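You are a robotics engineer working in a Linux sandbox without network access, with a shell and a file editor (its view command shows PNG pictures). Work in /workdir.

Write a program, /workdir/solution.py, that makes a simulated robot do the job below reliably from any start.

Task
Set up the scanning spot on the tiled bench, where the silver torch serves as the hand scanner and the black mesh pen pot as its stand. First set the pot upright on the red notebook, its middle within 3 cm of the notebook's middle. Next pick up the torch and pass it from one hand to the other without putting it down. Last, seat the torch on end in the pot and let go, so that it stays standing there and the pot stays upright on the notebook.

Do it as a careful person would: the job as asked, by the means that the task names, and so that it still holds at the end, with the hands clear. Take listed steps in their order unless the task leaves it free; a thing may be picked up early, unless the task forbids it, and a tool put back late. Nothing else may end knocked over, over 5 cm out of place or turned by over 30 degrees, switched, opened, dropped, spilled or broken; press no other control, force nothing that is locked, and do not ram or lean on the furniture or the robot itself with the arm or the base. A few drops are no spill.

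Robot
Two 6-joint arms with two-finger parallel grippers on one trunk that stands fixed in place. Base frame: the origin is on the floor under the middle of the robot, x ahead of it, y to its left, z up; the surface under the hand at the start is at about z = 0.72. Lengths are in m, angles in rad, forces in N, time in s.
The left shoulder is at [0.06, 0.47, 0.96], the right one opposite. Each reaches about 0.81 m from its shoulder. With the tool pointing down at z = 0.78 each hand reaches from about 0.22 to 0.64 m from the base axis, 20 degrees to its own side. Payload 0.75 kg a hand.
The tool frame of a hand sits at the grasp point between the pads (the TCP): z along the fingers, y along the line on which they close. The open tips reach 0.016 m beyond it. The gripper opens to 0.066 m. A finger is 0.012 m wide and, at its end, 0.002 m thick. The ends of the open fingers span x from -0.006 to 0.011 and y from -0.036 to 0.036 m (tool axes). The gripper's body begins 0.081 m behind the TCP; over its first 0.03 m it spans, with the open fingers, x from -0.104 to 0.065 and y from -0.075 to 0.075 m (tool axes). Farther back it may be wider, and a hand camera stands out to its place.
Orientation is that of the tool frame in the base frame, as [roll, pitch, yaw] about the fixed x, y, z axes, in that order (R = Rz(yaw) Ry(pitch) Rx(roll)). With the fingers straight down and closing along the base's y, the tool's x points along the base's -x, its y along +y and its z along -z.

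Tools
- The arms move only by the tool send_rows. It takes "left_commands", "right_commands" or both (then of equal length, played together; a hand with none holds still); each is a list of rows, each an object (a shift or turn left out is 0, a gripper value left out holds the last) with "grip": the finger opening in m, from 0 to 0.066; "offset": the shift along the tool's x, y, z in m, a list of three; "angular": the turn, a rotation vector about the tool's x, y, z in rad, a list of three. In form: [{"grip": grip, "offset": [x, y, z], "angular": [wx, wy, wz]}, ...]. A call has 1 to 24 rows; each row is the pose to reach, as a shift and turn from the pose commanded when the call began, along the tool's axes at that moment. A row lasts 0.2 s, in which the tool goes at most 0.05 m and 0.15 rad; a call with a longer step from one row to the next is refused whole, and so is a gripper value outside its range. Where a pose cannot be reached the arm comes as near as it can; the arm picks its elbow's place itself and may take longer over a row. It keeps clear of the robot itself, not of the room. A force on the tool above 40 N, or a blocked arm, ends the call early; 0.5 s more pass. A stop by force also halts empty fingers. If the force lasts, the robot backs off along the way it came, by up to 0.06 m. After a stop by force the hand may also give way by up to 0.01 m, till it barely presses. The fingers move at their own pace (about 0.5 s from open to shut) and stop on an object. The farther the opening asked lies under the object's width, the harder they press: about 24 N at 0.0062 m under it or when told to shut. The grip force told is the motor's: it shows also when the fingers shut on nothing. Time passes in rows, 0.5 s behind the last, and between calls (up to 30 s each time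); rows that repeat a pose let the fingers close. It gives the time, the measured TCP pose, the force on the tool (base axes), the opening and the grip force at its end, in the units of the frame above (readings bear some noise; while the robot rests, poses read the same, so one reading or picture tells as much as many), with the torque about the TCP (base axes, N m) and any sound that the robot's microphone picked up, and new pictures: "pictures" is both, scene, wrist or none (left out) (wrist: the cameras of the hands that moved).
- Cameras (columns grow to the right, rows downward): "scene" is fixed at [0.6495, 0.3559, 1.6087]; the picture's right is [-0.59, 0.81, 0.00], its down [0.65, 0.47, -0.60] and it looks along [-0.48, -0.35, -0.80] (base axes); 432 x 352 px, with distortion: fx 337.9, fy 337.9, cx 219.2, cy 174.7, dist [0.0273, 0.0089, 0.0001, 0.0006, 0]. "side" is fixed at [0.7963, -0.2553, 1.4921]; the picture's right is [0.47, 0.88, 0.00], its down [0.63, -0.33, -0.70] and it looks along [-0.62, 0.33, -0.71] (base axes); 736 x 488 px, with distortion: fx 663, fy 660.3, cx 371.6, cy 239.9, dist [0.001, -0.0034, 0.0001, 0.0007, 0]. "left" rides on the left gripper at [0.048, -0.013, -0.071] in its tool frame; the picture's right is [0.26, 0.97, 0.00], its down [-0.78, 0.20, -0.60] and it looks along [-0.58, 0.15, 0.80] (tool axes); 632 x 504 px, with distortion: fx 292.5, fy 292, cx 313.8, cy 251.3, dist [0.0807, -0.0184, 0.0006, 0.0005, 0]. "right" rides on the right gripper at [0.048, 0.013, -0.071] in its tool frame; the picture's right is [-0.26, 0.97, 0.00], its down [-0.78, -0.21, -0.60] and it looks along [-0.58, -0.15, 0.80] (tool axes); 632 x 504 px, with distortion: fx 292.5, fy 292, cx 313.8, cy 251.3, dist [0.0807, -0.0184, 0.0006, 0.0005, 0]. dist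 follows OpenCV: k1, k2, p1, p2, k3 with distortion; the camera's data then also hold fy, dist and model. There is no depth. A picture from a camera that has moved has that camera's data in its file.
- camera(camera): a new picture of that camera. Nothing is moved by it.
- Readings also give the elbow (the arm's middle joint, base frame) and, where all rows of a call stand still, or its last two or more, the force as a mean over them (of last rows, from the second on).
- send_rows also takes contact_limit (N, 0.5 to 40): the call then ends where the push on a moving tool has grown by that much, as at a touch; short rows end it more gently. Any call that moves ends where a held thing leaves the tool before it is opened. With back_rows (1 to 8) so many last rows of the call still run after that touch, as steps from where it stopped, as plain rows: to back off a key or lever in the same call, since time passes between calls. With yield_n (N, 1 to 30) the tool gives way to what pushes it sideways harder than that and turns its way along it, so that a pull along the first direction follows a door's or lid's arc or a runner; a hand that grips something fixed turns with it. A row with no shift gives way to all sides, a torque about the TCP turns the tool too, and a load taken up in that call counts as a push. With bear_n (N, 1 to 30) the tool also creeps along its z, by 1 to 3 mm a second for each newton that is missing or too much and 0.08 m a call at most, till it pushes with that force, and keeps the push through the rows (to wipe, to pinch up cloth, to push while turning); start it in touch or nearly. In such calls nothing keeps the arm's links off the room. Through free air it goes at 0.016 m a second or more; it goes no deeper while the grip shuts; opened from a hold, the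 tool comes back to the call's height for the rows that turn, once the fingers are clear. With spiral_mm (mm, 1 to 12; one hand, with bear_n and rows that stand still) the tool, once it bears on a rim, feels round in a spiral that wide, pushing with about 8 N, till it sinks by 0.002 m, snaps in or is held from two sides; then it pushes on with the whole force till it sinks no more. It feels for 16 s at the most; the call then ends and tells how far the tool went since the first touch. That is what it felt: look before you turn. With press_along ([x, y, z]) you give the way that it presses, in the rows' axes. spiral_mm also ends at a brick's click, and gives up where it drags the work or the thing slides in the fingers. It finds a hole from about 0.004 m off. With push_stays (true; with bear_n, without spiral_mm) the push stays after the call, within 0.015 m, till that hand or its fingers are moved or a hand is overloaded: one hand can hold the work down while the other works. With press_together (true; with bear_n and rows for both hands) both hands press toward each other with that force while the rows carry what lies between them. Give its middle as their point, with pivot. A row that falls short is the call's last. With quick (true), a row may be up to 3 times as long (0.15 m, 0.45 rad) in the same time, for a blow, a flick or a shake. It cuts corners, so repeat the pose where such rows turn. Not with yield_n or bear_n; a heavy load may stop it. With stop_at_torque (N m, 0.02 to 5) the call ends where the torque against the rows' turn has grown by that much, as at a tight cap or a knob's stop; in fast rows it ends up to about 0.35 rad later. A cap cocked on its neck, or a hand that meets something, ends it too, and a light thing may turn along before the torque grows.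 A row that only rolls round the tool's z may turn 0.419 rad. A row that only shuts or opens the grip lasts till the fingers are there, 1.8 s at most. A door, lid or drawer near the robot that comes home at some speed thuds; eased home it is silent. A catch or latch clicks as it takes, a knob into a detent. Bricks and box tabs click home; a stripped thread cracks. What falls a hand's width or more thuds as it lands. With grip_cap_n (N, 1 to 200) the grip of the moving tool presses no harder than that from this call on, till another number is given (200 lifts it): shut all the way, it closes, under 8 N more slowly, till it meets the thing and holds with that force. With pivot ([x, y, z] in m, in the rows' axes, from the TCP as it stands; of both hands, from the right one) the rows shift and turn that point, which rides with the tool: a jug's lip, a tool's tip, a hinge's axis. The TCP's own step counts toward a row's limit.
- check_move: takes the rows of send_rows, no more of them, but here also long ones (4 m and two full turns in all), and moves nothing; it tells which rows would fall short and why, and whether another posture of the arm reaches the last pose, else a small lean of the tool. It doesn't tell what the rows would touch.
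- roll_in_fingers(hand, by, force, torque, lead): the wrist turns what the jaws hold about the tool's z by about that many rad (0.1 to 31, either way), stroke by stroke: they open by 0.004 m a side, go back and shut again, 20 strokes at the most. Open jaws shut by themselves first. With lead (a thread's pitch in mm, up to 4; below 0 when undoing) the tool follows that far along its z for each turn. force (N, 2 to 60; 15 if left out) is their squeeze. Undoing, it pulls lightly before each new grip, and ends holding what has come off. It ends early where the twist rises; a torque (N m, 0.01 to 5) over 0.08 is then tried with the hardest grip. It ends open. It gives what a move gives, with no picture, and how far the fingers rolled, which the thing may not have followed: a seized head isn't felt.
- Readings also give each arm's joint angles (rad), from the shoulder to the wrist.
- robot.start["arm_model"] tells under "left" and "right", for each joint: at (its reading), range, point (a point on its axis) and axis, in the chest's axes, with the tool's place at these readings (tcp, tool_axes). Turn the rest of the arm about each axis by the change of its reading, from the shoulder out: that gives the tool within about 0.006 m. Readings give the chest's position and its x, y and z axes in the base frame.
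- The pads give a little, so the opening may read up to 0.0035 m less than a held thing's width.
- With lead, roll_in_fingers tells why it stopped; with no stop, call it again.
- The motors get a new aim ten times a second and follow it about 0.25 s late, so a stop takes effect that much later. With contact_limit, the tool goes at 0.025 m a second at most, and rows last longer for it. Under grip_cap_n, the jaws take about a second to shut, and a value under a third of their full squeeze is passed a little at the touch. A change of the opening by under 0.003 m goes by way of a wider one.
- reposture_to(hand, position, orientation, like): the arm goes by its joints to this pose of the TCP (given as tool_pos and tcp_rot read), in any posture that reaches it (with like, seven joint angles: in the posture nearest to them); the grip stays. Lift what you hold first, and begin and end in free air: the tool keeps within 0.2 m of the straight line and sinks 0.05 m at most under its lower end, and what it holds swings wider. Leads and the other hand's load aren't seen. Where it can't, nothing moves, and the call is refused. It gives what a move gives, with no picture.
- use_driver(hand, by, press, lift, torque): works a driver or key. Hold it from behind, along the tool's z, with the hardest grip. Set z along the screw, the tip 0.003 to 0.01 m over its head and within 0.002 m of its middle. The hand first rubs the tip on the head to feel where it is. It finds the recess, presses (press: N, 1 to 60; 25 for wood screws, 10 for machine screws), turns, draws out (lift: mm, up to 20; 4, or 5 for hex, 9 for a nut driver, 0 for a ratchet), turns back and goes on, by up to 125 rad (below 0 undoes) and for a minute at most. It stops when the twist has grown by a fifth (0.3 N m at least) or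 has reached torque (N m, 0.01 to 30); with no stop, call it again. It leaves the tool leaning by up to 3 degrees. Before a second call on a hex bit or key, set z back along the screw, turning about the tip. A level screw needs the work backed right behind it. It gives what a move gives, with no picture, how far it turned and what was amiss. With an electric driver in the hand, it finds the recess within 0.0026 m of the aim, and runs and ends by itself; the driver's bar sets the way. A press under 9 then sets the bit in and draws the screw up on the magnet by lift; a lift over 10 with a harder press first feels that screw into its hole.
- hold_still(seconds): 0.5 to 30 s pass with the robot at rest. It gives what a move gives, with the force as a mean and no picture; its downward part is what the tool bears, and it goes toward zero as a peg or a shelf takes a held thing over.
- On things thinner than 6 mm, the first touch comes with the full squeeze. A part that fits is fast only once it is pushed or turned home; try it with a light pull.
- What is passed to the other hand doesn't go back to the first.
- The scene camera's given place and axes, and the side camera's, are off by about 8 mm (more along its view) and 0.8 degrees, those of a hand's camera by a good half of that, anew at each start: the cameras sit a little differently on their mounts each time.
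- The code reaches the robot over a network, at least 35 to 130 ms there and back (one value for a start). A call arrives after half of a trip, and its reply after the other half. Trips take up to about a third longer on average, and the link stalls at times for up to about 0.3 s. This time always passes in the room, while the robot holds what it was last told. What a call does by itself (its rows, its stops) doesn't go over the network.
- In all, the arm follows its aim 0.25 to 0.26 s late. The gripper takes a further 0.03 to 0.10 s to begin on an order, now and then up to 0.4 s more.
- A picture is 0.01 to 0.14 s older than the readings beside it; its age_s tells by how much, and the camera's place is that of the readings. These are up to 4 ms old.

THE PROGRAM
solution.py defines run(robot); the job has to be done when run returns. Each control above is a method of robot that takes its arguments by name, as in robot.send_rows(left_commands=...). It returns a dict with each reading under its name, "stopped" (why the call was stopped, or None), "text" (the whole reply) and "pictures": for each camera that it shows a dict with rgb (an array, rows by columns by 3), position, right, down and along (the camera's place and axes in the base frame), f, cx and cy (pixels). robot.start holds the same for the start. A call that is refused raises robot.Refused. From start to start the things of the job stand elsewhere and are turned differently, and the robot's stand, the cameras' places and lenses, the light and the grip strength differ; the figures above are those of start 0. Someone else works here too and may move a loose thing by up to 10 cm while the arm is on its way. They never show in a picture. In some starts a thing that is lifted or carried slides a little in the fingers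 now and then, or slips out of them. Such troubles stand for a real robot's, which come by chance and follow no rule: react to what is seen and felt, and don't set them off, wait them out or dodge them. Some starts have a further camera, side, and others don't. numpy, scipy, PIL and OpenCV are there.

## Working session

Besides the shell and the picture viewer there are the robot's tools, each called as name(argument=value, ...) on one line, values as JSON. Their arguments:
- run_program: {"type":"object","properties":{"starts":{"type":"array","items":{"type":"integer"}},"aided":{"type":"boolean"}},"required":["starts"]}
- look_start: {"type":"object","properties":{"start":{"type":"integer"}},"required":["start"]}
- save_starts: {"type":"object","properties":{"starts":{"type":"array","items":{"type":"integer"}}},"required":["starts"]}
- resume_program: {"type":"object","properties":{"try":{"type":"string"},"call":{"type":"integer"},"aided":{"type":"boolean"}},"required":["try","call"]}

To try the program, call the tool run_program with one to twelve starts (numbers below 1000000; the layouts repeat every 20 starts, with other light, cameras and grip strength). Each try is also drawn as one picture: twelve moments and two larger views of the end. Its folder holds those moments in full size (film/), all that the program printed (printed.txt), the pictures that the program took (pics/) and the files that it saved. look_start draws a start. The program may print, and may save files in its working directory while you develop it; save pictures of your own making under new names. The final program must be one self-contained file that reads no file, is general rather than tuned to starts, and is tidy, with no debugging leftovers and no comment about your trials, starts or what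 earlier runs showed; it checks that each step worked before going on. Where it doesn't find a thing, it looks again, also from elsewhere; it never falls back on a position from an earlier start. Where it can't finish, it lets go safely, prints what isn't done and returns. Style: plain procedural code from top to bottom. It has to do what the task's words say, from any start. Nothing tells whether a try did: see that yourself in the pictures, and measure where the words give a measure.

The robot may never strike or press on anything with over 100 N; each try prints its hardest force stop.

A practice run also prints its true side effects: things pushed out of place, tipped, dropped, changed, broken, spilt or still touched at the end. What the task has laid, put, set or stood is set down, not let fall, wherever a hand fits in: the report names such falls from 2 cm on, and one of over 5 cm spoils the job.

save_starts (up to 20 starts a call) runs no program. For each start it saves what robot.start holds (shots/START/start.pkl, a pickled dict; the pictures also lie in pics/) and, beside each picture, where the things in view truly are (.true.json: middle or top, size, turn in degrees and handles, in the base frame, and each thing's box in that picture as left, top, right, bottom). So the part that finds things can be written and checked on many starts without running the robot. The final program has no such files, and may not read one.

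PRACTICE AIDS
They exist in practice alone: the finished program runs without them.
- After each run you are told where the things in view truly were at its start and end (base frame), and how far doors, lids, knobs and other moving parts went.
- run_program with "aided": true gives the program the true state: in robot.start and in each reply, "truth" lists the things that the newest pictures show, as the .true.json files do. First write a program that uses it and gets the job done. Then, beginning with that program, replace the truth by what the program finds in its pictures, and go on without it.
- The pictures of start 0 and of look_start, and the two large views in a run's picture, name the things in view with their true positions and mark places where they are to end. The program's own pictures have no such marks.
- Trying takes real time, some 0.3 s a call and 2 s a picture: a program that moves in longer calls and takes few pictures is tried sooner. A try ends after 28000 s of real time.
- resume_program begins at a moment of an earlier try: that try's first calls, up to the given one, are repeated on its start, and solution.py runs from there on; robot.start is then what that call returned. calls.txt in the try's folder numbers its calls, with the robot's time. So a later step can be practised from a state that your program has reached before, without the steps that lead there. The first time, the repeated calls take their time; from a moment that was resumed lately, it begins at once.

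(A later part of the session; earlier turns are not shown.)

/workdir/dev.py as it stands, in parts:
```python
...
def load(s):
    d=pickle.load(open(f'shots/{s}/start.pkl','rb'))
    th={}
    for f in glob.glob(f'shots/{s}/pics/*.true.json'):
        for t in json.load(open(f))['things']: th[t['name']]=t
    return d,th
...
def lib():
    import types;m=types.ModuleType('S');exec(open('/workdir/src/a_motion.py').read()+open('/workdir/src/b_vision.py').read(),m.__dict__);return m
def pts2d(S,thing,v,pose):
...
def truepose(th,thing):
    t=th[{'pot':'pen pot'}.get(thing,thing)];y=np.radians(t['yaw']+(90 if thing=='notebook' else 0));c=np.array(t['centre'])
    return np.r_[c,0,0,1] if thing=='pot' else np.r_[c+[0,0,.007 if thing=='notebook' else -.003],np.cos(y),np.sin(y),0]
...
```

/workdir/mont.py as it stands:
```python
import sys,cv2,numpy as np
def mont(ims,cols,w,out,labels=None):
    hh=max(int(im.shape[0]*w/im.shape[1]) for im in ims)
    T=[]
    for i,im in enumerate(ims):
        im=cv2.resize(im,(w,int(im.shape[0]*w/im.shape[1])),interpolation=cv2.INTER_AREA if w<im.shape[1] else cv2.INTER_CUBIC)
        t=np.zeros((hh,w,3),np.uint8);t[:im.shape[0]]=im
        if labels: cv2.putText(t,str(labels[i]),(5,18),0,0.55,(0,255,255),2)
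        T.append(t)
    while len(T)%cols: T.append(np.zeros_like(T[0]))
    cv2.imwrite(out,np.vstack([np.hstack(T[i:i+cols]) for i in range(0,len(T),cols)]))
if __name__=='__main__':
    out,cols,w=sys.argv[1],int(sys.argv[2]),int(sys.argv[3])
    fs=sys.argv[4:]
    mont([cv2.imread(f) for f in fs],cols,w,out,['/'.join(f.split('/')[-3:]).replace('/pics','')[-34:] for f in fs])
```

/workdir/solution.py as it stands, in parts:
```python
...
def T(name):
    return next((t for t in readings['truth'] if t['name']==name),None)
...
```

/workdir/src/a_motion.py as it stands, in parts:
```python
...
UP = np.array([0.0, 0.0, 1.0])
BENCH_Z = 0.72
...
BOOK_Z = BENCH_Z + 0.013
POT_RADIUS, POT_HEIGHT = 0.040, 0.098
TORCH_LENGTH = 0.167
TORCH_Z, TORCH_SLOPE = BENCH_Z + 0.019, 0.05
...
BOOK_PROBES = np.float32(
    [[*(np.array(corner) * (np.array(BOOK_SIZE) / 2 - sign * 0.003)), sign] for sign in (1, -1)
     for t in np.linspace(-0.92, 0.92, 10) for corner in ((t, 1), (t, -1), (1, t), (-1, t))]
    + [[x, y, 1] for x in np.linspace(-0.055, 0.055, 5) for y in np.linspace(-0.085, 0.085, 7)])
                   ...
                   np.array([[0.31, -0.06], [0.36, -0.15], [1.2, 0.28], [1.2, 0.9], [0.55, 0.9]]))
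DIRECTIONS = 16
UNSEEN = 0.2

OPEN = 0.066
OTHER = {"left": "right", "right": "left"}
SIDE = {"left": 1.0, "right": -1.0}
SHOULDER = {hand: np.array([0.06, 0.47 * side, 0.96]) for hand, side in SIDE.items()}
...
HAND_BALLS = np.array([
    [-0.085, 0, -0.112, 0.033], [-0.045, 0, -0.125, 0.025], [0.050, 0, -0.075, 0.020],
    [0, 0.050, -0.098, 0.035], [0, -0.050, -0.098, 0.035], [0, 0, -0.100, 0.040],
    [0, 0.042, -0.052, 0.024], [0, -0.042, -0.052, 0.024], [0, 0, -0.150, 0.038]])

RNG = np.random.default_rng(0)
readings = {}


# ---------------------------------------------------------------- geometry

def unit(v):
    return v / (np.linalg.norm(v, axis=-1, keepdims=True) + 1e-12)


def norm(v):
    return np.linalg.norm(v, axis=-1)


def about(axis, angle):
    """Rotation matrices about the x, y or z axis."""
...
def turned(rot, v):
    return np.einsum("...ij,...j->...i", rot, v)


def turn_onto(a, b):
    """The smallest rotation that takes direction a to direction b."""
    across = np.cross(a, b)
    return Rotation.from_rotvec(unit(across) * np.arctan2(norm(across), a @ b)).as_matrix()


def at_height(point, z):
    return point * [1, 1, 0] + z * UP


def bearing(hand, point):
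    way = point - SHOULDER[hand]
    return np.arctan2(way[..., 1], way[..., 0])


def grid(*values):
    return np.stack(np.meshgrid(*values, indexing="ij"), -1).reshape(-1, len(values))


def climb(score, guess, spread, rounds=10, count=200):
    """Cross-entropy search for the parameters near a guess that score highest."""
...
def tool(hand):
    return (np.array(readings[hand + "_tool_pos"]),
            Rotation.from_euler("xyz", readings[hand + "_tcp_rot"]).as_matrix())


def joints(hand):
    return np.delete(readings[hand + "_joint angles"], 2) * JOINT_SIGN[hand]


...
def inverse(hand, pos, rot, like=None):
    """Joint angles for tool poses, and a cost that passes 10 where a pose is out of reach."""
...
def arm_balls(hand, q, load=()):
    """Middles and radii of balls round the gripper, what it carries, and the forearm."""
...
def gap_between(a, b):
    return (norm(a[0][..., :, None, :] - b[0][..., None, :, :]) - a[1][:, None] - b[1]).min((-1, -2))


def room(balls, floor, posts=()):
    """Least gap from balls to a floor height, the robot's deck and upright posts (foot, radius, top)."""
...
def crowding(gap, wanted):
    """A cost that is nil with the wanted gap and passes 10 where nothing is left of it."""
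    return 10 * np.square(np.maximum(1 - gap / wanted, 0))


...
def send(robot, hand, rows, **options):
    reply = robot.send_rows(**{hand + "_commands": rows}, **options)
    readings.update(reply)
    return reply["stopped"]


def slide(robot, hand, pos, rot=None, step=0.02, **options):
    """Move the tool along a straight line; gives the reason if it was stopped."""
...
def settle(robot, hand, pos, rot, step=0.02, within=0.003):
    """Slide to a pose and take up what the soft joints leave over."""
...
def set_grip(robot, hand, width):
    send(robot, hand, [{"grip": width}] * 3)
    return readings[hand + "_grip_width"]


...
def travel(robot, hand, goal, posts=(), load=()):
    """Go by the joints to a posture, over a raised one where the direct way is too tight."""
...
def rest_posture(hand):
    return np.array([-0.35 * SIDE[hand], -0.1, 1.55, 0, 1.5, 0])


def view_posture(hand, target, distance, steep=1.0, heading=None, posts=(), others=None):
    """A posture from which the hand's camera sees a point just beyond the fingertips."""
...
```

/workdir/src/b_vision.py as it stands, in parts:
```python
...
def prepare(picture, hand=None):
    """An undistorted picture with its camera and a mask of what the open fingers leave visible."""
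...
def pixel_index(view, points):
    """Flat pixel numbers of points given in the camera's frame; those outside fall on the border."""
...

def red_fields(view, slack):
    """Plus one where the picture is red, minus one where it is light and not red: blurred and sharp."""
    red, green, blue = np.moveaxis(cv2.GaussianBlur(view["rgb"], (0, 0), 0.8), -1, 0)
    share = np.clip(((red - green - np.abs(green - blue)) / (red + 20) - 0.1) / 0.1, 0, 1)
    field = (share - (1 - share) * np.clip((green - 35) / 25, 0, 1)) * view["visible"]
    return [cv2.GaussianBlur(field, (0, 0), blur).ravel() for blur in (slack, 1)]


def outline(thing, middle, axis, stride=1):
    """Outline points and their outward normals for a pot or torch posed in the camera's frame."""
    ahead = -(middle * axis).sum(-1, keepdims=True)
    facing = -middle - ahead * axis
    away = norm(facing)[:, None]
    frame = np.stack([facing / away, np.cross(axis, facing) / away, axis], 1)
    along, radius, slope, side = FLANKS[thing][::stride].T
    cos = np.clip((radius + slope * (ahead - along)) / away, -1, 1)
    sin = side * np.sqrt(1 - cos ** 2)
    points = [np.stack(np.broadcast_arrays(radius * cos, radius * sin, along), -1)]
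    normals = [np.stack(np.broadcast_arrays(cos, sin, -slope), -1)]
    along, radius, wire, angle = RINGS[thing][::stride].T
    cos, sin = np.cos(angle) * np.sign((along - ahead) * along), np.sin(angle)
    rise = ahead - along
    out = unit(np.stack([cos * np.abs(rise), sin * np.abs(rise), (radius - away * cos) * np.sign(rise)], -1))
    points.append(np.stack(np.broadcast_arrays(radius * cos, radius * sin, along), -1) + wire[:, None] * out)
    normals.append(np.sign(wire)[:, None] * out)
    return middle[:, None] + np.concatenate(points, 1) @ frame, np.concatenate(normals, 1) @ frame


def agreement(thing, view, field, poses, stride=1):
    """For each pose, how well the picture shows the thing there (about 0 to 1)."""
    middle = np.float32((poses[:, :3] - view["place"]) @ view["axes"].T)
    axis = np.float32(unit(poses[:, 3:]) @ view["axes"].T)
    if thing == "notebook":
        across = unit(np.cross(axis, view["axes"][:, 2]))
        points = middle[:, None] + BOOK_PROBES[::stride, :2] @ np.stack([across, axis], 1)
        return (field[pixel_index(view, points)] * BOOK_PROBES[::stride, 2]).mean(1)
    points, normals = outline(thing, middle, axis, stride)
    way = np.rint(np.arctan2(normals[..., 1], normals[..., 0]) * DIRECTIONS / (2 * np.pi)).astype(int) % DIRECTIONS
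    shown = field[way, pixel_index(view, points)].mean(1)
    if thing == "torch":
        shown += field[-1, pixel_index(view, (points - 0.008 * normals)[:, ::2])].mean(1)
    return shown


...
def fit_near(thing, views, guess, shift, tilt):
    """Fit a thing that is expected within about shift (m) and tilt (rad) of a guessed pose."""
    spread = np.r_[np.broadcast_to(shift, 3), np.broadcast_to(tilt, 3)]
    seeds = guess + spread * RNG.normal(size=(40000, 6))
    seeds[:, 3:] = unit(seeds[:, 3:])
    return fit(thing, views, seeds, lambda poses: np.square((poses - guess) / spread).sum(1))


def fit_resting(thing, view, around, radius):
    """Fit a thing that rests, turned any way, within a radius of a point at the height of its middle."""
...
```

View /workdir/v/a.png

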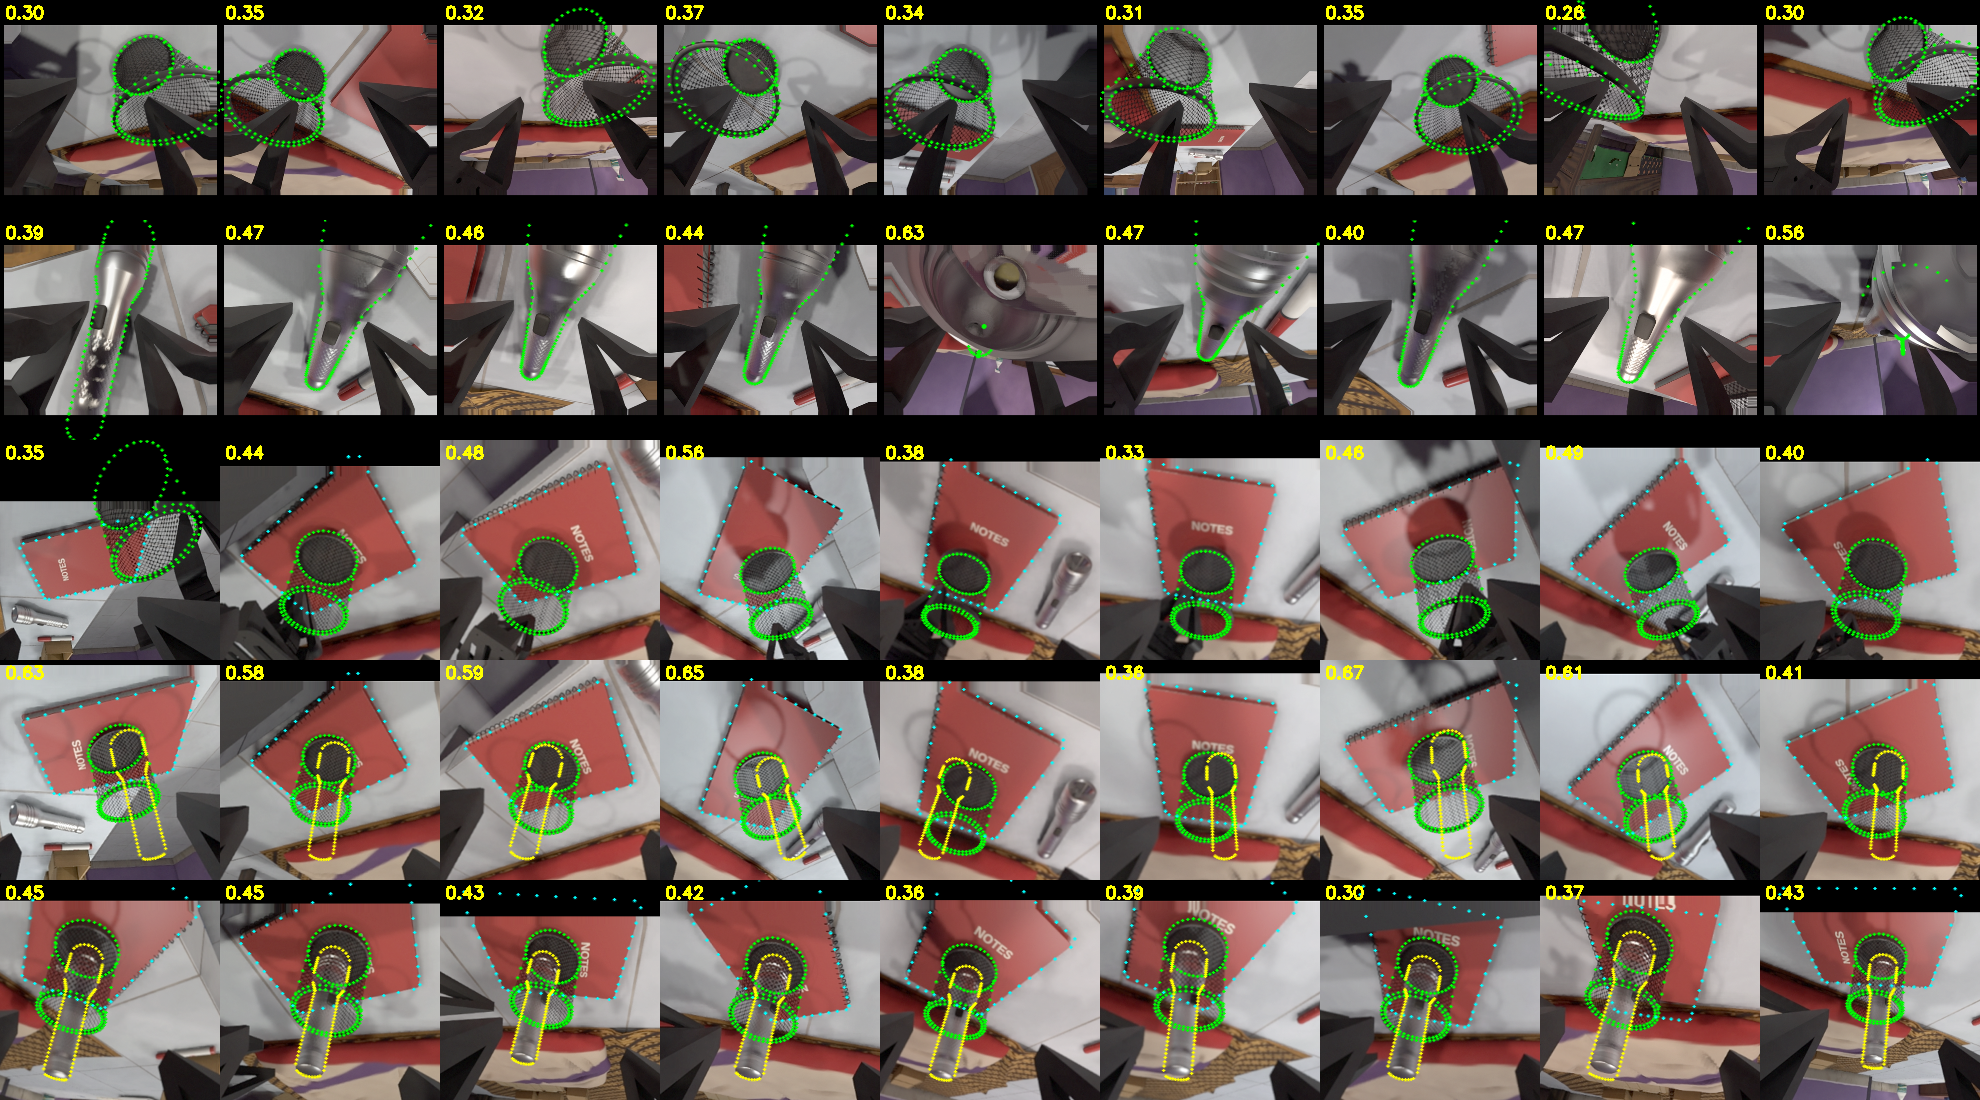

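```bash
cd /workdir && python - <<'E'
s=open('src/b_vision.py').read()
old=s[s.index('def red_fields'):s.index('def outline')]
new='''def red_fields(view, slack):
    """How well each pixel suits the notebook's surroundings and its cover, blurred and sharp."""
    red, green, blue = np.moveaxis(cv2.GaussianBlur(view["rgb"], (0, 0), 0.8), -1, 0)
    cover = np.clip(((red - green - np.abs(green - blue)) / (red + 20) - 0.1) / 0.1, 0, 1) * view["visible"]
    other = (1 - cover) * np.clip((green - 35) / 25, 0, 1) * view["visible"]
    return np.array([[cv2.GaussianBlur(sign * (cover - other) + 2 * UNSEEN * (1 - cover - other), (0, 0), blur).ravel()
                      for sign in (-1, 1)] for blur in (slack, 1)])


'''
s=s.replace(old,new)
s=s.replace('''return (field[pixel_index(view, points)] * BOOK_PROBES[::stride, 2]).mean(1)''','''return field[np.int32(BOOK_PROBES[::stride, 2] > 0), pixel_index(view, points)].mean(1)''')
open('src/b_vision.py','w').write(s)

s=open('src/a_motion.py').read()
s=s.replace('''DIRECTIONS = 16
UNSEEN = 0.2
''','''DIRECTIONS = 16
UNSEEN = 0.2
SURE = {"notebook": 0.6, "pot": 0.29, "torch": 0.33}
RESTING_Z = {"notebook": BOOK_Z, "pot": (BENCH_Z + BOOK_Z + POT_HEIGHT) / 2, "torch": TORCH_Z}
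SURVEY = np.array([[x, y, BENCH_Z] for x in (0.35, 0.55) for y in (-0.35, -0.1, 0.15, 0.4)])
''')
s=s.replace('''[0.050, 0, -0.075, 0.020],''','''[0.056, 0, -0.082, 0.024],''')
s=s.replace('''[0, 0, -0.150, 0.038]])
''','''[0, 0, -0.150, 0.038]])
# Balls round the torch: place along its axis, radius.
TORCH_BALLS = np.array([[-0.071, 0.017], [-0.04, 0.016], [0.04, 0.02], [0.066, 0.025]])
# Openings at which the fingers hold a thing; the pot is pinched by its wall.
HELD_WIDTH = {"pot": (0.001, 0.012), "torch": (0.016, 0.036)}
PINCH_DEPTH = 0.017
TAIL_GRIP = 0.052
''')
s=s.replace('''readings = {}
''','''readings = {}
places = {}
''')
open('src/a_motion.py','w').write(s)
E
cat > src/c_job.py <<'E'


# ---------------------------------------------------------------- looking about

def require(condition, complaint):
    if not condition:
        raise RuntimeError(complaint)


def look(robot, camera):
    return prepare(robot.camera(camera=camera)["pictures"][camera], camera if camera in SIDE else None)


def pot_post(height=POT_HEIGHT):
    return [(places["pot"], POT_RADIUS, BOOK_Z + height)] if "pot" in places else []


def park(robot, hand):
    if np.abs(joints(hand) - rest_posture(hand)).max() > 0.15:
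        travel(robot, hand, rest_posture(hand), pot_post(TORCH_LENGTH))


def look_at(robot, hand, target, distance, steep, heading=None):
    posts = pot_post(TORCH_LENGTH)
    travel(robot, hand, view_posture(hand, target, distance, steep, heading, posts), posts)
    return look(robot, hand)


def find(robot, thing):
    """Find a resting thing with a hand's camera: where the fixed cameras suggest, else all over the bench."""
    middle = at_height(SURVEY.mean(0), RESTING_Z[thing])
    hint, _ = max((fit_resting(thing, look(robot, camera), middle, 0.6)
                   for camera in robot.start["pictures"] if camera not in SIDE), key=lambda found: found[1])
    for spot in [hint[:3], *SURVEY[np.argsort(norm(SURVEY - hint[:3]))]]:
        spot = at_height(spot, RESTING_Z[thing])
        hand = "left" if spot[1] > 0 else "right"
        park(robot, OTHER[hand])
        pose, score = fit_resting(thing, look_at(robot, hand, spot, 0.35, 1.15), spot, 0.22)
        if score > SURE[thing]:
            return pose
    raise RuntimeError(f"the {thing} is not to be seen")


def on_level(view, point, z):
    """Where the line of sight to a point passes a height."""
    ray = point - view["place"]
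    return view["place"] + ray * (z - view["place"][2]) / ray[2]


def pot_offset(robot, eye, foot):
    """How far the pot, with its foot about here, is to the side of the notebook's middle; None if unseen."""
    for turn in (0, 0.5, -0.5):
        view = look_at(robot, eye, at_height(foot, BOOK_Z), 0.39, 0.95, bearing(eye, foot) + turn)
        book, book_score = fit_resting("notebook", view, at_height(foot, BOOK_Z), 0.16)
        pot, pot_score = fit_near("pot", [view], np.r_[foot + POT_HEIGHT / 2 * UP, UP], [0.02, 0.02, 0.012], 0.07)
        if book_score > SURE["notebook"] and pot_score > SURE["pot"]:
            return at_height(on_level(view, pot[:3] - POT_HEIGHT / 2 * pot[3:], foot[2]) - on_level(view, book[:3], BOOK_Z), 0)
    return None


def look_by_pot(robot, eye):
    """A view whose camera is set right by the upright pot in it, and where the pot seemed to stand."""
    view, middle = look(robot, eye), places["pot"] + POT_HEIGHT / 2 * UP
    pot, score = fit_resting("pot", view, middle, 0.13)
    require(score > SURE["pot"], "the pot is not to be seen on the notebook")
    level = turn_onto(pot[3:], UP)
    view.update(place=middle + level @ (view["place"] - pot[:3]), axes=view["axes"] @ level.T)
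    return view, at_height(pot[:3], BOOK_Z)


# ---------------------------------------------------------------- gripping

def holds(hand, thing):
    least, most = HELD_WIDTH[thing]
    return least < readings[hand + "_grip_width"] < most


def in_hand(hand, pose):
    pos, rot = tool(hand)
    return np.r_[(pose[:3] - pos) @ rot, pose[3:] @ rot]


def in_room(hand, held):
    pos, rot = tool(hand)
    return np.r_[pos + rot @ held[:3], rot @ held[3:]]


def torch_balls(pose):
    return np.c_[pose[:3] + TORCH_BALLS[:, :1] * pose[3:], TORCH_BALLS[:, 1]]


def line_up(robot, hand, thing, pose, grasp):
    """Bring the open fingers up to a resting thing by their own camera; gives its pose as last seen."""
    pos, rot = grasp(pose)
    travel(robot, hand, inverse(hand, pos - 0.08 * rot[:, 2] + 0.04 * UP, rot, inverse(hand, pos, rot)[0])[0], pot_post())
    for back in (0.08, 0.05, 0.05, 0.05):
        settle(robot, hand, pos - back * rot[:, 2], rot, within=0.006)
        seen, score = fit_resting(thing, look(robot, hand), at_height(pose[:3], RESTING_Z[thing]), 0.12)
        change = norm(seen[:3] - pose[:3])
        require(score > SURE[thing] and change < 0.045 and seen[3:] @ pose[3:] > 0.95, f"the {thing} is not where it was")
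        pose = seen
        pos, rot = grasp(pose)
        if back < 0.08 and change < 0.012:
            break
    return pose


def touch_down(robot, hand):
    """Lower the tool gently until it, or what it holds, bears on something."""
    for _ in range(4):
        pos, rot = tool(hand)
        if send(robot, hand, [{}] * 8, bear_n=3, press_along=list(-UP @ rot)) or pos[2] - tool(hand)[0][2] < 0.003:
            break


def grip(robot, hand, thing):
    set_grip(robot, hand, 0)
    if not holds(hand, thing):
        set_grip(robot, hand, OPEN)
        raise RuntimeError(f"the {hand} hand has missed the {thing}")


def withdraw(robot, hand):
    """Draw an empty hand back along its fingers and open it."""
    pos, rot = tool(hand)
    slide(robot, hand, pos - 0.075 * rot[:, 2] + 0.01 * UP)
    if readings[hand + "_grip_width"] < OPEN - 0.005:
        set_grip(robot, hand, OPEN)


# ---------------------------------------------------------------- the pot

def pinch(hand, middle, side, lean, yaw):
    """Tool poses that pinch the wall of an upright pot from above."""
    rot = about("z", bearing(hand, middle) + yaw) @ about("y", np.pi - lean)
    return middle + (POT_HEIGHT / 2 - PINCH_DEPTH) * UP + (POT_RADIUS - 0.002) * side[..., None] * rot[..., 1], rot


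def plan_pinch(hand, ends):
    """The cost and the side, lean and yaw of the pinch that serves best at both ends of the pot's way."""
    choices = grid([1, -1], np.radians(np.arange(0, 46, 5)), np.radians(np.arange(-90, 91, 10)))
    cost = 8 * choices[:, 1] ** 2 + 0.2 * choices[:, 2] ** 2
    for middle in ends:
        q, strain = inverse(hand, *pinch(hand, middle, *choices.T))
        cost = cost + strain + crowding(room(arm_balls(hand, q), BENCH_Z + 0.04), 0.025)
    return cost.min(), hand, choices[cost.argmin()]


def set_pot(robot):
    """Stand the pot on the middle of the notebook, unless it is there already."""
    goal = at_height(find(robot, "notebook")[:3], BOOK_Z + POT_HEIGHT / 2)
    pot = np.r_[at_height(find(robot, "pot")[:3], RESTING_Z["pot"]), UP]
    places["pot"] = at_height(pot[:3], BOOK_Z)
    places.setdefault("pot at first", places["pot"])
    cost, hand, choice = min(plan_pinch(hand, (pot[:3], goal)) for hand in SIDE)
    eye = OTHER[hand]
    if norm(pot[:3] - goal) < 0.06:
        park(robot, hand)
        offset = pot_offset(robot, eye, places["pot"])
        if offset is not None and norm(offset) < 0.018:
            return
    require(cost < 40, "the pot or the notebook is out of reach")
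    park(robot, eye)

    def grasp(pose):
        return pinch(hand, pose[:3] + (POT_HEIGHT / 2 - PINCH_DEPTH) * (pose[3:] - UP), *choice)

    pos, rot = grasp(line_up(robot, hand, "pot", pot, grasp))
    settle(robot, hand, pos, rot)
    grip(robot, hand, "pot")
    settle(robot, hand, pos + 0.045 * UP, rot, 0.01, 0.006)
    for _ in range(4):
        require(holds(hand, "pot"), "the pot has slipped from the fingers")
        settle(robot, hand, *pinch(hand, goal + 0.03 * UP, *choice), within=0.004)
        require(holds(hand, "pot"), "the pot has slipped from the fingers")
        places["pot"] = at_height(goal, BOOK_Z)
        offset = pot_offset(robot, eye, at_height(goal, tool(hand)[0][2] + PINCH_DEPTH - POT_HEIGHT))
        if offset is None:
            break
        goal = goal - offset
        if norm(offset) < 0.02:
            break
        park(robot, eye)
    settle(robot, hand, *pinch(hand, goal + 0.02 * UP, *choice), within=0.004)
    slide(robot, hand, *pinch(hand, goal + 0.01 * UP, *choice))
    touch_down(robot, hand)
    set_grip(robot, hand, 0.04)
    slide(robot, hand, tool(hand)[0] + 0.09 * UP)
    set_grip(robot, hand, OPEN)
    places["pot"] = at_height(goal, BOOK_Z)
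    park(robot, hand)
    offset = pot_offset(robot, eye, places["pot"])
    require(offset is not None and norm(offset) < 0.018, "the pot is not on the middle of the notebook")


# ---------------------------------------------------------------- the torch

def clasp(torch, along, flip, lean, roll):
    """Tool poses that take a lying torch from above, at a place along its axis."""
    rot = about("z", np.arctan2(torch[4], torch[3]) + flip) @ about("x", roll) @ about("y", np.pi - lean)
    return torch[:3] + along[..., None] * torch[3:], rot


def plan_clasp(hand, torch, along):
    """The cost and the parameters of the best grasp near a place along the torch."""
    choices = grid(along + np.array([0, 0.006, -0.01, -0.02]) * np.sign(along), [0, np.pi],
                   np.radians(np.arange(-50, 51, 5)), np.radians(np.arange(-25, 26, 5)))
    q, cost = inverse(hand, *clasp(torch, *choices.T))
    balls, body = arm_balls(hand, q), torch_balls(torch)
    cost = cost + 100 * np.abs(choices[:, 0] - along) + 3 * choices[:, 2] ** 2 + 20 * choices[:, 3] ** 2
    cost = cost + 0.5 * (choices[:, 1] == 0) + crowding(room(balls, BENCH_Z, pot_post()), 0.02)
    cost = cost + crowding(gap_between((balls[0][:, :3], balls[1][:3]), (body[:, :3], body[:, 3])), 0.008)
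    return cost.min(), hand, choices[cost.argmin()]


def pick_torch(robot, taker):
    """Pick up the torch, by its tail where the hand that it was passed to has lost it; gives hand and hold."""
    torch = find(robot, "torch")
    torch[2], torch[5] = TORCH_Z, TORCH_SLOPE
    places["torch"] = torch[:3]
    cost, hand, choice = plan_clasp(taker, torch, -0.045) if taker else (np.inf, None, None)
    if cost > 15:
        cost, hand, choice = min(plan_clasp(hand, torch, 0.009) for hand in SIDE if hand != taker)
    require(cost < 60, "the torch is out of reach")
    park(robot, OTHER[hand])
    torch = line_up(robot, hand, "torch", torch, lambda pose: clasp(pose, *choice))
    pos, rot = clasp(torch, *choice)
    settle(robot, hand, pos + 0.006 * UP, rot)
    touch_down(robot, hand)
    grip(robot, hand, "torch")
    held = in_hand(hand, torch) * [1, 0, 1, 1, 0, 1]
    slide(robot, hand, pos + 0.15 * UP - 0.04 * rot[:, 2])
    require(holds(hand, "torch"), "the torch has slipped from the fingers")
    return hand, held


def upright(held, heading):
    """Tool axes that hold the torch head down with the fingers pointing along a heading."""
    up = -unit(held[3:])
    left = unit(np.cross(up, [0, 0, 1]))
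    return about("z", heading) @ np.array([np.cross(left, up), left, up])


def tail_hold(pitch):
    """The torch in a hand that has it by the tail, with the fingers pitched towards its head."""
    return np.outer([TAIL_GRIP, 1], [np.cos(pitch), 0, np.sin(pitch)]).ravel()


def plan_seat(hand, held, like=None):
    """The cost and tool pose of standing the torch in the pot, and the posture for hovering above that."""
    rot = upright(held, bearing(hand, places["pot"]) + np.radians(np.arange(-60, 61, 2)))
    pos = places["pot"] + (TORCH_LENGTH / 2 + 0.003) * UP - turned(rot, held[:3])
    q, cost = inverse(hand, pos, rot)
    above, strain = inverse(hand, pos + HOVER * UP, rot, q)
    cost = cost + strain + 0.3 * norm(q - above) ** 2 + crowding(room(arm_balls(hand, q), BENCH_Z + 0.06, pot_post()), 0.02)
    if like is not None:
        cost = cost + 20 * norm(rot[..., 2] - like[:, 2]) ** 2
    best = cost.argmin()
    return cost[best], pos[best], rot[best], above[best]


def plan_pass(giver, held, taken):
    """Tool poses of the two hands on the upright torch, over the free bench beside the notebook."""
    taker = OTHER[giver]
    spot = places["pot"] + 0.17 * unit(places["pot at first"] - places["pot"])

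    def poses(x):
        tilt = about("x", x[..., 3]) @ about("y", x[..., 4])
        rots = tilt @ upright(held, x[..., 5]), tilt @ upright(taken, x[..., 6])
        return [(x[..., :3] - turned(rot, hold[:3]), rot) for rot, hold in zip(rots, (held, taken))]

    def score(x):
        cost = 40 * norm((x[:, :3] - spot)[:, :2]) ** 2 + 3 * x[:, 2] + 2 * norm(x[:, 3:5]) ** 2
        arms = []
        for hand, hold, (pos, rot) in zip((giver, taker), (held, taken), poses(x)):
            q, strain = inverse(hand, pos, rot)
            cost = cost + strain + inverse(hand, pos - 0.08 * rot[..., 2], rot, q)[1]
            cost = cost + crowding(room(arm_balls(hand, q, torch_balls(hold)), BENCH_Z + 0.06, pot_post()), 0.06)
            arms.append(arm_balls(hand, q))
        return -cost - crowding(gap_between(*arms), 0.05)

    guesses = [np.r_[at_height(spot, BENCH_Z + 0.25), 0, 0, k * np.pi / 2, bearing(taker, spot)] for k in range(4)]
    plans = [climb(score, guess, [0.05, 0.05, 0.04, 0.3, 0.3, 0.6, 0.4], 14, 400) for guess in guesses]
    return poses(max(plans, key=lambda plan: plan[1])[0])


def pass_torch(robot, giver, held):
    """Offer the torch head down and take it by the tail with the other hand; gives the new hold."""
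    taker = OTHER[giver]
    taken = tail_hold(min(np.radians(np.arange(5, 46, 5)), key=lambda p: plan_seat(taker, tail_hold(p))[0] + 3 * (p - 0.4) ** 2))
    offer, (pos, rot) = plan_pass(giver, held, taken)
    park(robot, taker)
    travel(robot, giver, inverse(giver, *offer)[0], pot_post(), torch_balls(held))
    require(holds(giver, "torch"), "the torch has slipped from the fingers")
    settle(robot, giver, *offer, within=0.008)
    torch = in_room(giver, held)
    ready, _ = inverse(taker, pos - 0.12 * rot[:, 2], rot, inverse(taker, pos, rot)[0])
    travel(robot, taker, ready, pot_post() + [(torch[:3], 0.03, torch[2] + 0.09)])
    for back, doubt in ((0.11, 0.018), (0.06, 0.012), (0.04, 0.008)):
        settle(robot, taker, pos - back * rot[:, 2], rot, within=0.005)
        require(holds(giver, "torch"), "the torch has slipped from the fingers")
        torch, score = fit_near("torch", [look(robot, taker)], torch, doubt, 0.08)
        require(score > 0.28, "the torch is not to be seen in the hand that offers it")
        rot = turn_onto(rot @ taken[3:], torch[3:]) @ rot
        pos = torch[:3] - rot @ taken[:3]
    settle(robot, taker, pos + 0.003 * rot[:, 2], rot, 0.012)
    grip(robot, taker, "torch")
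    set_grip(robot, giver, OPEN)
    withdraw(robot, giver)
    return taken


def seat_torch(robot, hand, held):
    """Lower the torch into the pot, watched by the other hand's camera, and let go once it stands."""
    eye, column = OTHER[hand], pot_post(HOVER + TORCH_LENGTH)
    _, pos, rot, above = plan_seat(hand, held)

    def watch(turn):
        target = places["pot"] + 0.07 * UP
        return view_posture(eye, target, 0.27, 0.9, bearing(eye, target) + turn, column, [joints(hand), above])

    travel(robot, eye, watch(-0.5 * SIDE[eye]), pot_post() + [(tool(hand)[0], 0.03, tool(hand)[0][2] + 0.04)])
    require(holds(hand, "torch"), "the torch has slipped from the fingers")
    travel(robot, hand, inverse(hand, pos + (HOVER + 0.03) * UP, rot, above)[0], pot_post(), torch_balls(held))
    require(holds(hand, "torch"), "the torch has slipped from the fingers")
    settle(robot, hand, pos + HOVER * UP, rot, within=0.005)
    first, _ = look_by_pot(robot, eye)
    travel(robot, eye, watch(0.5 * SIDE[eye]), column)
    second, foot = look_by_pot(robot, eye)
    torch, score = fit_near("torch", [first, second], in_room(hand, held), 0.018, 0.12)
    require(holds(hand, "torch"), "the torch has slipped from the fingers")
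    require(score > 0.28, "the torch is not to be seen over the pot")
    _, pos, rot, _ = plan_seat(hand, in_hand(hand, torch), rot)
    settle(robot, hand, pos + (POT_HEIGHT + 0.018) * UP, rot, 0.01)
    require(norm(look_by_pot(robot, eye)[1] - foot) < 0.015, "the pot is not where it was")
    for height in (POT_HEIGHT - 0.025, 0.012):
        require(not slide(robot, hand, pos + height * UP, rot, 0.008), "the torch does not go into the pot")
    touch_down(robot, hand)
    require(tool(hand)[0][2] < pos[2] + 0.035, "the torch does not go into the pot")
    set_grip(robot, hand, OPEN)
    withdraw(robot, hand)
    park(robot, hand)


def torch_stands(robot, eye):
    """Whether the torch is seen to stand on end in the pot."""
    standing = np.r_[places["pot"] + (TORCH_LENGTH / 2 + 0.003) * UP, -UP]
    park(robot, OTHER[eye])
    for turn in (0.5, 0, -0.5):
        look_at(robot, eye, places["pot"] + 0.07 * UP, 0.27, 0.9, bearing(eye, places["pot"]) + turn * SIDE[eye])
        torch, score = fit_near("torch", [look_by_pot(robot, eye)[0]], standing, 0.008, 0.1)
        if score > SURE["torch"] and norm(torch[:3] - standing[:3]) < 0.025:
            return True
    return False


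def run(robot):
    readings.update(robot.start)
    hand = held = taker = None
    for _ in range(10):
        try:
            if hand is None or not holds(hand, "torch"):
                set_pot(robot)
                hand, held = pick_torch(robot, taker)
            if hand != taker:
                held = pass_torch(robot, hand, held)
                hand = taker = OTHER[hand]
            seat_torch(robot, hand, held)
            require(torch_stands(robot, OTHER[hand]), "the torch does not stand in the pot")
            park(robot, OTHER[hand])
            print("Done.")
            return
        except RuntimeError as trouble:
            print(f"Trying again: {trouble}.")
            for side in SIDE:
                if not holds(side, "torch"):
                    withdraw(robot, side)
    print("Not done")
E
cat > src/d_log.py <<'E'


# ================================================================ development logging (not part of the final program)
import pickle,sys,inspect,traceback,time as _time
LOG=[];TR={}
def _where():
    return '>'.join(f'{f.function}' for f in reversed(inspect.stack(0)[2:]) if f.function in _STEPS)
_STEPS={'find','pot_offset','look_by_pot','line_up','touch_down','grip','withdraw','set_pot','pick_torch','pass_torch','seat_torch','torch_stands','park','travel','settle','lay_down','right_pot','carry_pot','look_at'}
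def _tr():
    return ' '.join(f"{n[0] if n!='pen pot' else 'p'}{np.round(np.array(t['centre'])*1000).astype(int)}t{t['tilt']}" for n,t in TR.items() if n in('pen pot','torch'))
class _Robot:
    def __init__(s,r): s.r=r;s.start=r.start;s.Refused=r.Refused;s.note(r.start)
    def note(s,r):
        for t in r.get('truth') or []: TR[t['name']]=t
    def camera(s,camera):
        r=s.r.camera(camera=camera);s.note(r);p=dict(r['pictures'][camera]);p['png']=cv2.imencode('.png',p.pop('rgb'))[1]
        LOG.append(dict(tag=_where(),cam=camera,pic=p,fits=[],readings={**{k:v for k,v in readings.items() if k not in('pictures','text','arm_model')},'truth':list(TR.values())}))
        return r
    def said(s,r,h,kind):
        s.note(r);print(f"{r['time']:6.1f} {_where():42s} {kind} {h[0]} {np.round(np.array(r[h+'_tool_pos'])*1000).astype(int)} g{r[h+'_grip_width']*1000:.1f} F{np.round(r[h+'_contact_force']).astype(int)} {_tr()}", 'STOP '+r['stopped'] if r['stopped'] else '')
        for l in r['text'].split('\n'):
            if l and not l.startswith(('left','right','chest','time')) and not(r['stopped'] and r['stopped'][:30] in l): print('TEXT',l[:200])
        return r
    def send_rows(s,**k): return s.said(s.r.send_rows(**k),'left' if 'left_commands' in k else 'right','rows')
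    def reposture_to(s,**k): return s.said(s.r.reposture_to(**k),k['hand'],'repo')
_fit=fit
def fit(thing,views,*a,**k):
    p,sc=_fit(thing,views,*a,**k);t=TR.get({'pot':'pen pot'}.get(thing,thing))
    LOG[-1]['fits'].append((thing,p.copy(),sc,views[-1]['place'],views[-1]['axes']))
    print(f"   FIT #{len(LOG)-1} {LOG[-1]['cam']} {LOG[-1]['tag']} {thing} {sc:.2f} {np.round(p[:3]*1000).astype(int)} {p[3:].round(2)}",'err '+str(np.round((p[:3]-t['centre'])*1000).astype(int)) if t else '')
    return p,sc
def _tell(f):
    def g(*a,**k):
        r=f(*a,**k)
        if f.__name__=='plan_seat':
            if inspect.stack(0)[1].function!='<lambda>': print('   PLAN seat',round(r[0],2),r[3].round(2),'held',a[1].round(3))
        else: print('   PLAN',f.__name__,[np.round(x,3) if not isinstance(x,str) else x for x in r] if isinstance(r,tuple) else r)
        return r
    return g
plan_pinch,plan_clasp,plan_seat,pot_offset=map(_tell,(plan_pinch,plan_clasp,plan_seat,pot_offset))
_run=run
def run(robot):
    np.set_printoptions(suppress=True,linewidth=200,precision=3);keep=sys.stdout;sys.stdout=open('out.txt','w',buffering=1)
    try: _run(_Robot(robot))
    except Exception: print('CRASH',traceback.format_exc()[-600:].replace('\n',' | '))
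    finally:
        pickle.dump(LOG,open('log.pkl','wb'));sys.stdout=keep
        for l in open('out.txt'):
            if l[0] not in ' 0123456789r' or 'STOP' in l: print(l[:7]+l[l.index('STOP'):][:110].rstrip() if 'STOP' in l else l.rstrip()[:600 if 'CRASH' in l else 140])
E
cat > build.sh <<'E'
#!/bin/sh
cd /workdir
if [ "$1" = final ]; then cat src/a_motion.py src/b_vision.py src/c_job.py | grep -v '# DEBUG' > solution.py
else cat src/a_motion.py src/b_vision.py src/c_job.py src/d_log.py $1 > solution.py; fi
python -m py_compile solution.py && wc -l solution.py
E
chmod +x build.sh; sed -i 's/^TAIL_GRIP = 0.052/TAIL_GRIP = 0.052\nHOVER = POT_HEIGHT + 0.035/' src/a_motion.py; ./build.sh
sed -i "s#open('/workdir/src/b_vision.py').read(),#open('/workdir/src/b_vision.py').read()+open('/workdir/src/c_job.py').read(),#" dev.py
cat > t7.py <<'E'
from dev import *
S=lib();UP=S.UP
for s in range(20):
    d,th=load(s);S.readings.update(d);P,B,T=(truepose(th,n) for n in('pot','notebook','torch'));T[5]=.05
    c,h,x=min(S.plan_pinch(h,(P[:3],S.at_height(B[:3],.782))) for h in S.SIDE);S.places['pot']=B[:3];S.places['pot at first']=S.at_height(P[:3],.733)
    c2,h2,y=min(S.plan_clasp(h,T,.009) for h in S.SIDE);pos,rot=S.clasp(T,*y);held=np.r_[(T[:3]-pos)@rot,T[3:]@rot];tk=S.OTHER[h2]
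    pitch=min(np.radians(np.arange(5,46,5)),key=lambda p:S.plan_seat(tk,S.tail_hold(p))[0]+3*(p-.4)**2);tn=S.tail_hold(pitch);c3,p3,r3,q3=S.plan_seat(tk,tn)
    A,Bb=S.plan_pass(h2,held,tn);qa,ca=S.inverse(h2,*A);qb,cb=S.inverse(tk,*Bb)
    print(f"{s:2d} pot {c:4.1f} {h[0]} {np.degrees(x[1:]).round()} | torch {c2:4.1f} {h2[0]} {y[0]:.3f} {np.degrees(y[1:]).round()} span {S.norm(pos-.2*rot[:,2]-S.SHOULDER[h2]):.3f} | seat {c3:4.1f} {np.degrees(pitch):.0f} q5 {q3[4]:.2f} span {S.norm(p3-.2*r3[:,2]-S.SHOULDER[tk]):.3f}| pass {A[0].round(2)} {ca:.1f} {cb:.1f} gap {S.gap_between(S.arm_balls(h2,qa),S.arm_balls(tk,qb)):.3f} ang {np.degrees(np.arccos(A[1][:,2]@Bb[1][:,2])):.0f} {qa[3:].round(1)}")
E
python t7.py
```

```text
886 solution.py
 0 pot  1.3 r [ 15. -40.] | torch  0.1 l 0.009 [180.   0.   0.] span 0.389 | seat  0.1 10 q5 -0.40 span 0.440| pass [ 0.32 -0.06  0.94] 0.0 0.0 gap 0.049 ang 136 [ 0.2 -1.1 -0.2]
 1 pot  0.0 r [ 0. 10.] | torch  0.0 l 0.009 [180.  -5.   0.] span 0.274 | seat  0.1 15 q5 -0.39 span 0.366| pass [ 0.4  -0.12  0.93] 0.1 0.0 gap 0.050 ang 135 [ 0.8 -0.9 -0.6]
 2 pot  1.2 r [ 20. -30.] | torch  0.0 l 0.009 [180.   0.   0.] span 0.411 | seat  0.1 10 q5 -0.38 span 0.449| pass [ 0.37 -0.1   0.92] 0.0 0.1 gap 0.049 ang 136 [ 0.2 -0.9 -0.1]
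 3 pot  0.6 r [ 15. -20.] | torch  0.4 l 0.009 [180.  20.   0.] span 0.528 | seat  0.1 10 q5 -0.43 span 0.426| pass [ 0.38 -0.11  0.96] 0.0 0.0 gap 0.050 ang 116 [ 0.  -1.2 -0.1]
 4 pot  0.0 l [ 0. 10.] | torch  0.0 l 0.009 [180.  -5.   0.] span 0.270 | seat  0.3 10 q5 -0.39 span 0.514| pass [ 0.32 -0.    0.92] 0.0 0.0 gap 0.049 ang 139 [ 0.4 -1.  -0.2]
 5 pot  0.3 r [10. 20.] | torch  1.4 l 0.009 [180.  25.  -5.] span 0.536 | seat  0.1 10 q5 -0.46 span 0.410| pass [ 0.38 -0.11  0.97] 0.0 0.0 gap 0.051 ang 113 [-0.  -1.2 -0. ]
 6 pot  0.4 l [ 10. -30.] | torch 17.4 l -0.011 [180. -35. -25.] span 0.571 | seat 21.6 10 q5 0.06 span 0.585| pass [0.41 0.02 0.94] 0.1 0.0 gap 0.050 ang 138 [-0.9  1.3  1.8]
 7 pot  2.7 r [30. 30.] | torch  0.1 l 0.009 [180.   0.   0.] span 0.452 | seat  0.2 10 q5 -0.39 span 0.480| pass [ 0.41 -0.1   0.92] 0.0 0.0 gap 0.049 ang 136 [ 0.5 -0.8 -0.3]
 8 pot  1.6 r [25. 30.] | torch  0.0 l 0.009 [180.   0.   0.] span 0.464 | seat  0.1 10 q5 -0.37 span 0.454| pass [ 0.44 -0.11  0.94] 0.0 0.0 gap 0.048 ang 135 [ 0.7 -0.8 -0.5]
 9 pot  0.0 l [0. 0.] | torch  0.0 l 0.009 [180.  -5.   0.] span 0.285 | seat  7.7 15 q5 0.11 span 0.569| pass [0.33 0.04 0.92] 0.0 0.0 gap 0.050 ang 135 [ 0.5 -1.1 -0.2]
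10 pot  0.1 r [ 5. 10.] | torch  0.1 l 0.009 [180.   0.   0.] span 0.309 | seat  0.1 15 q5 -0.37 span 0.383| pass [ 0.33 -0.14  0.92] 0.0 0.1 gap 0.055 ang 140 [-0.2 -0.7  0.1]
11 pot  0.1 r [ 5. 20.] | torch  0.3 l 0.009 [180.  10.  -5.] span 0.531 | seat  0.1 10 q5 -0.49 span 0.392| pass [ 0.34 -0.14  0.94] 0.0 0.1 gap 0.060 ang 144 [-0.  -0.9  0. ]
12 pot  3.3 l [ 30. -20.] | torch  0.1 l 0.009 [180.   0.   0.] span 0.422 | seat  0.2 10 q5 -0.40 span 0.492| pass [ 0.35 -0.04  0.92] 0.0 0.0 gap 0.049 ang 136 [ 0.3 -1.  -0.1]
13 pot  0.2 r [ 5. 30.] | torch  3.5 l 0.015 [180.  30.   0.] span 0.549 | seat  0.1 10 q5 -0.48 span 0.402| pass [ 0.39 -0.11  0.97] 0.0 0.0 gap 0.051 ang 109 [-0.  -1.2 -0. ]
14 pot  2.8 l [ 30. -20.] | torch  2.1 l 0.009 [180.  20.  15.] span 0.535 | seat  0.5 30 q5 0.60 span 0.548| pass [ 0.39 -0.05  0.94] 0.0 0.0 gap 0.062 ang 118 [ 0.1 -1.2  0.1]
15 pot  1.4 r [15. 40.] | torch 15.5 l 0.015 [  0. -40. -15.] span 0.574 | seat  0.1 10 q5 -0.40 span 0.440| pass [ 0.39 -0.11  1.  ] 0.2 0.0 gap 0.067 ang 123 [ 0.4 -1.3  2.7]
16 pot  2.2 r [25. 30.] | torch  0.1 l 0.009 [180.   0.   0.] span 0.458 | seat  0.1 10 q5 -0.38 span 0.465| pass [ 0.35 -0.07  0.93] 0.0 0.0 gap 0.049 ang 136 [ 0.2 -1.  -0.1]
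17 pot  2.9 r [30. 30.] | torch  0.2 l 0.009 [180.  -5.   0.] span 0.255 | seat  0.2 10 q5 -0.39 span 0.478| pass [ 0.32 -0.05  0.92] 0.0 0.0 gap 0.049 ang 139 [ 0.2 -1.  -0.1]
18 pot  0.5 r [  0. -20.] | torch  1.2 l 0.009 [180.  25.   0.] span 0.534 | seat  0.1 15 q5 -0.36 span 0.387| pass [ 0.37 -0.12  0.97] 0.0 0.0 gap 0.057 ang 119 [-0.1 -1.2  0. ]
19 pot  0.0 r [ 0. 10.] | torch  0.7 l 0.009 [ 0. 15.  0.] span 0.529 | seat  0.1 15 q5 -0.39 span 0.364| pass [ 0.31 -0.15  0.92] 0.2 0.1 gap 0.059 ang 147 [ 0.7 -0.4  2.5]
```

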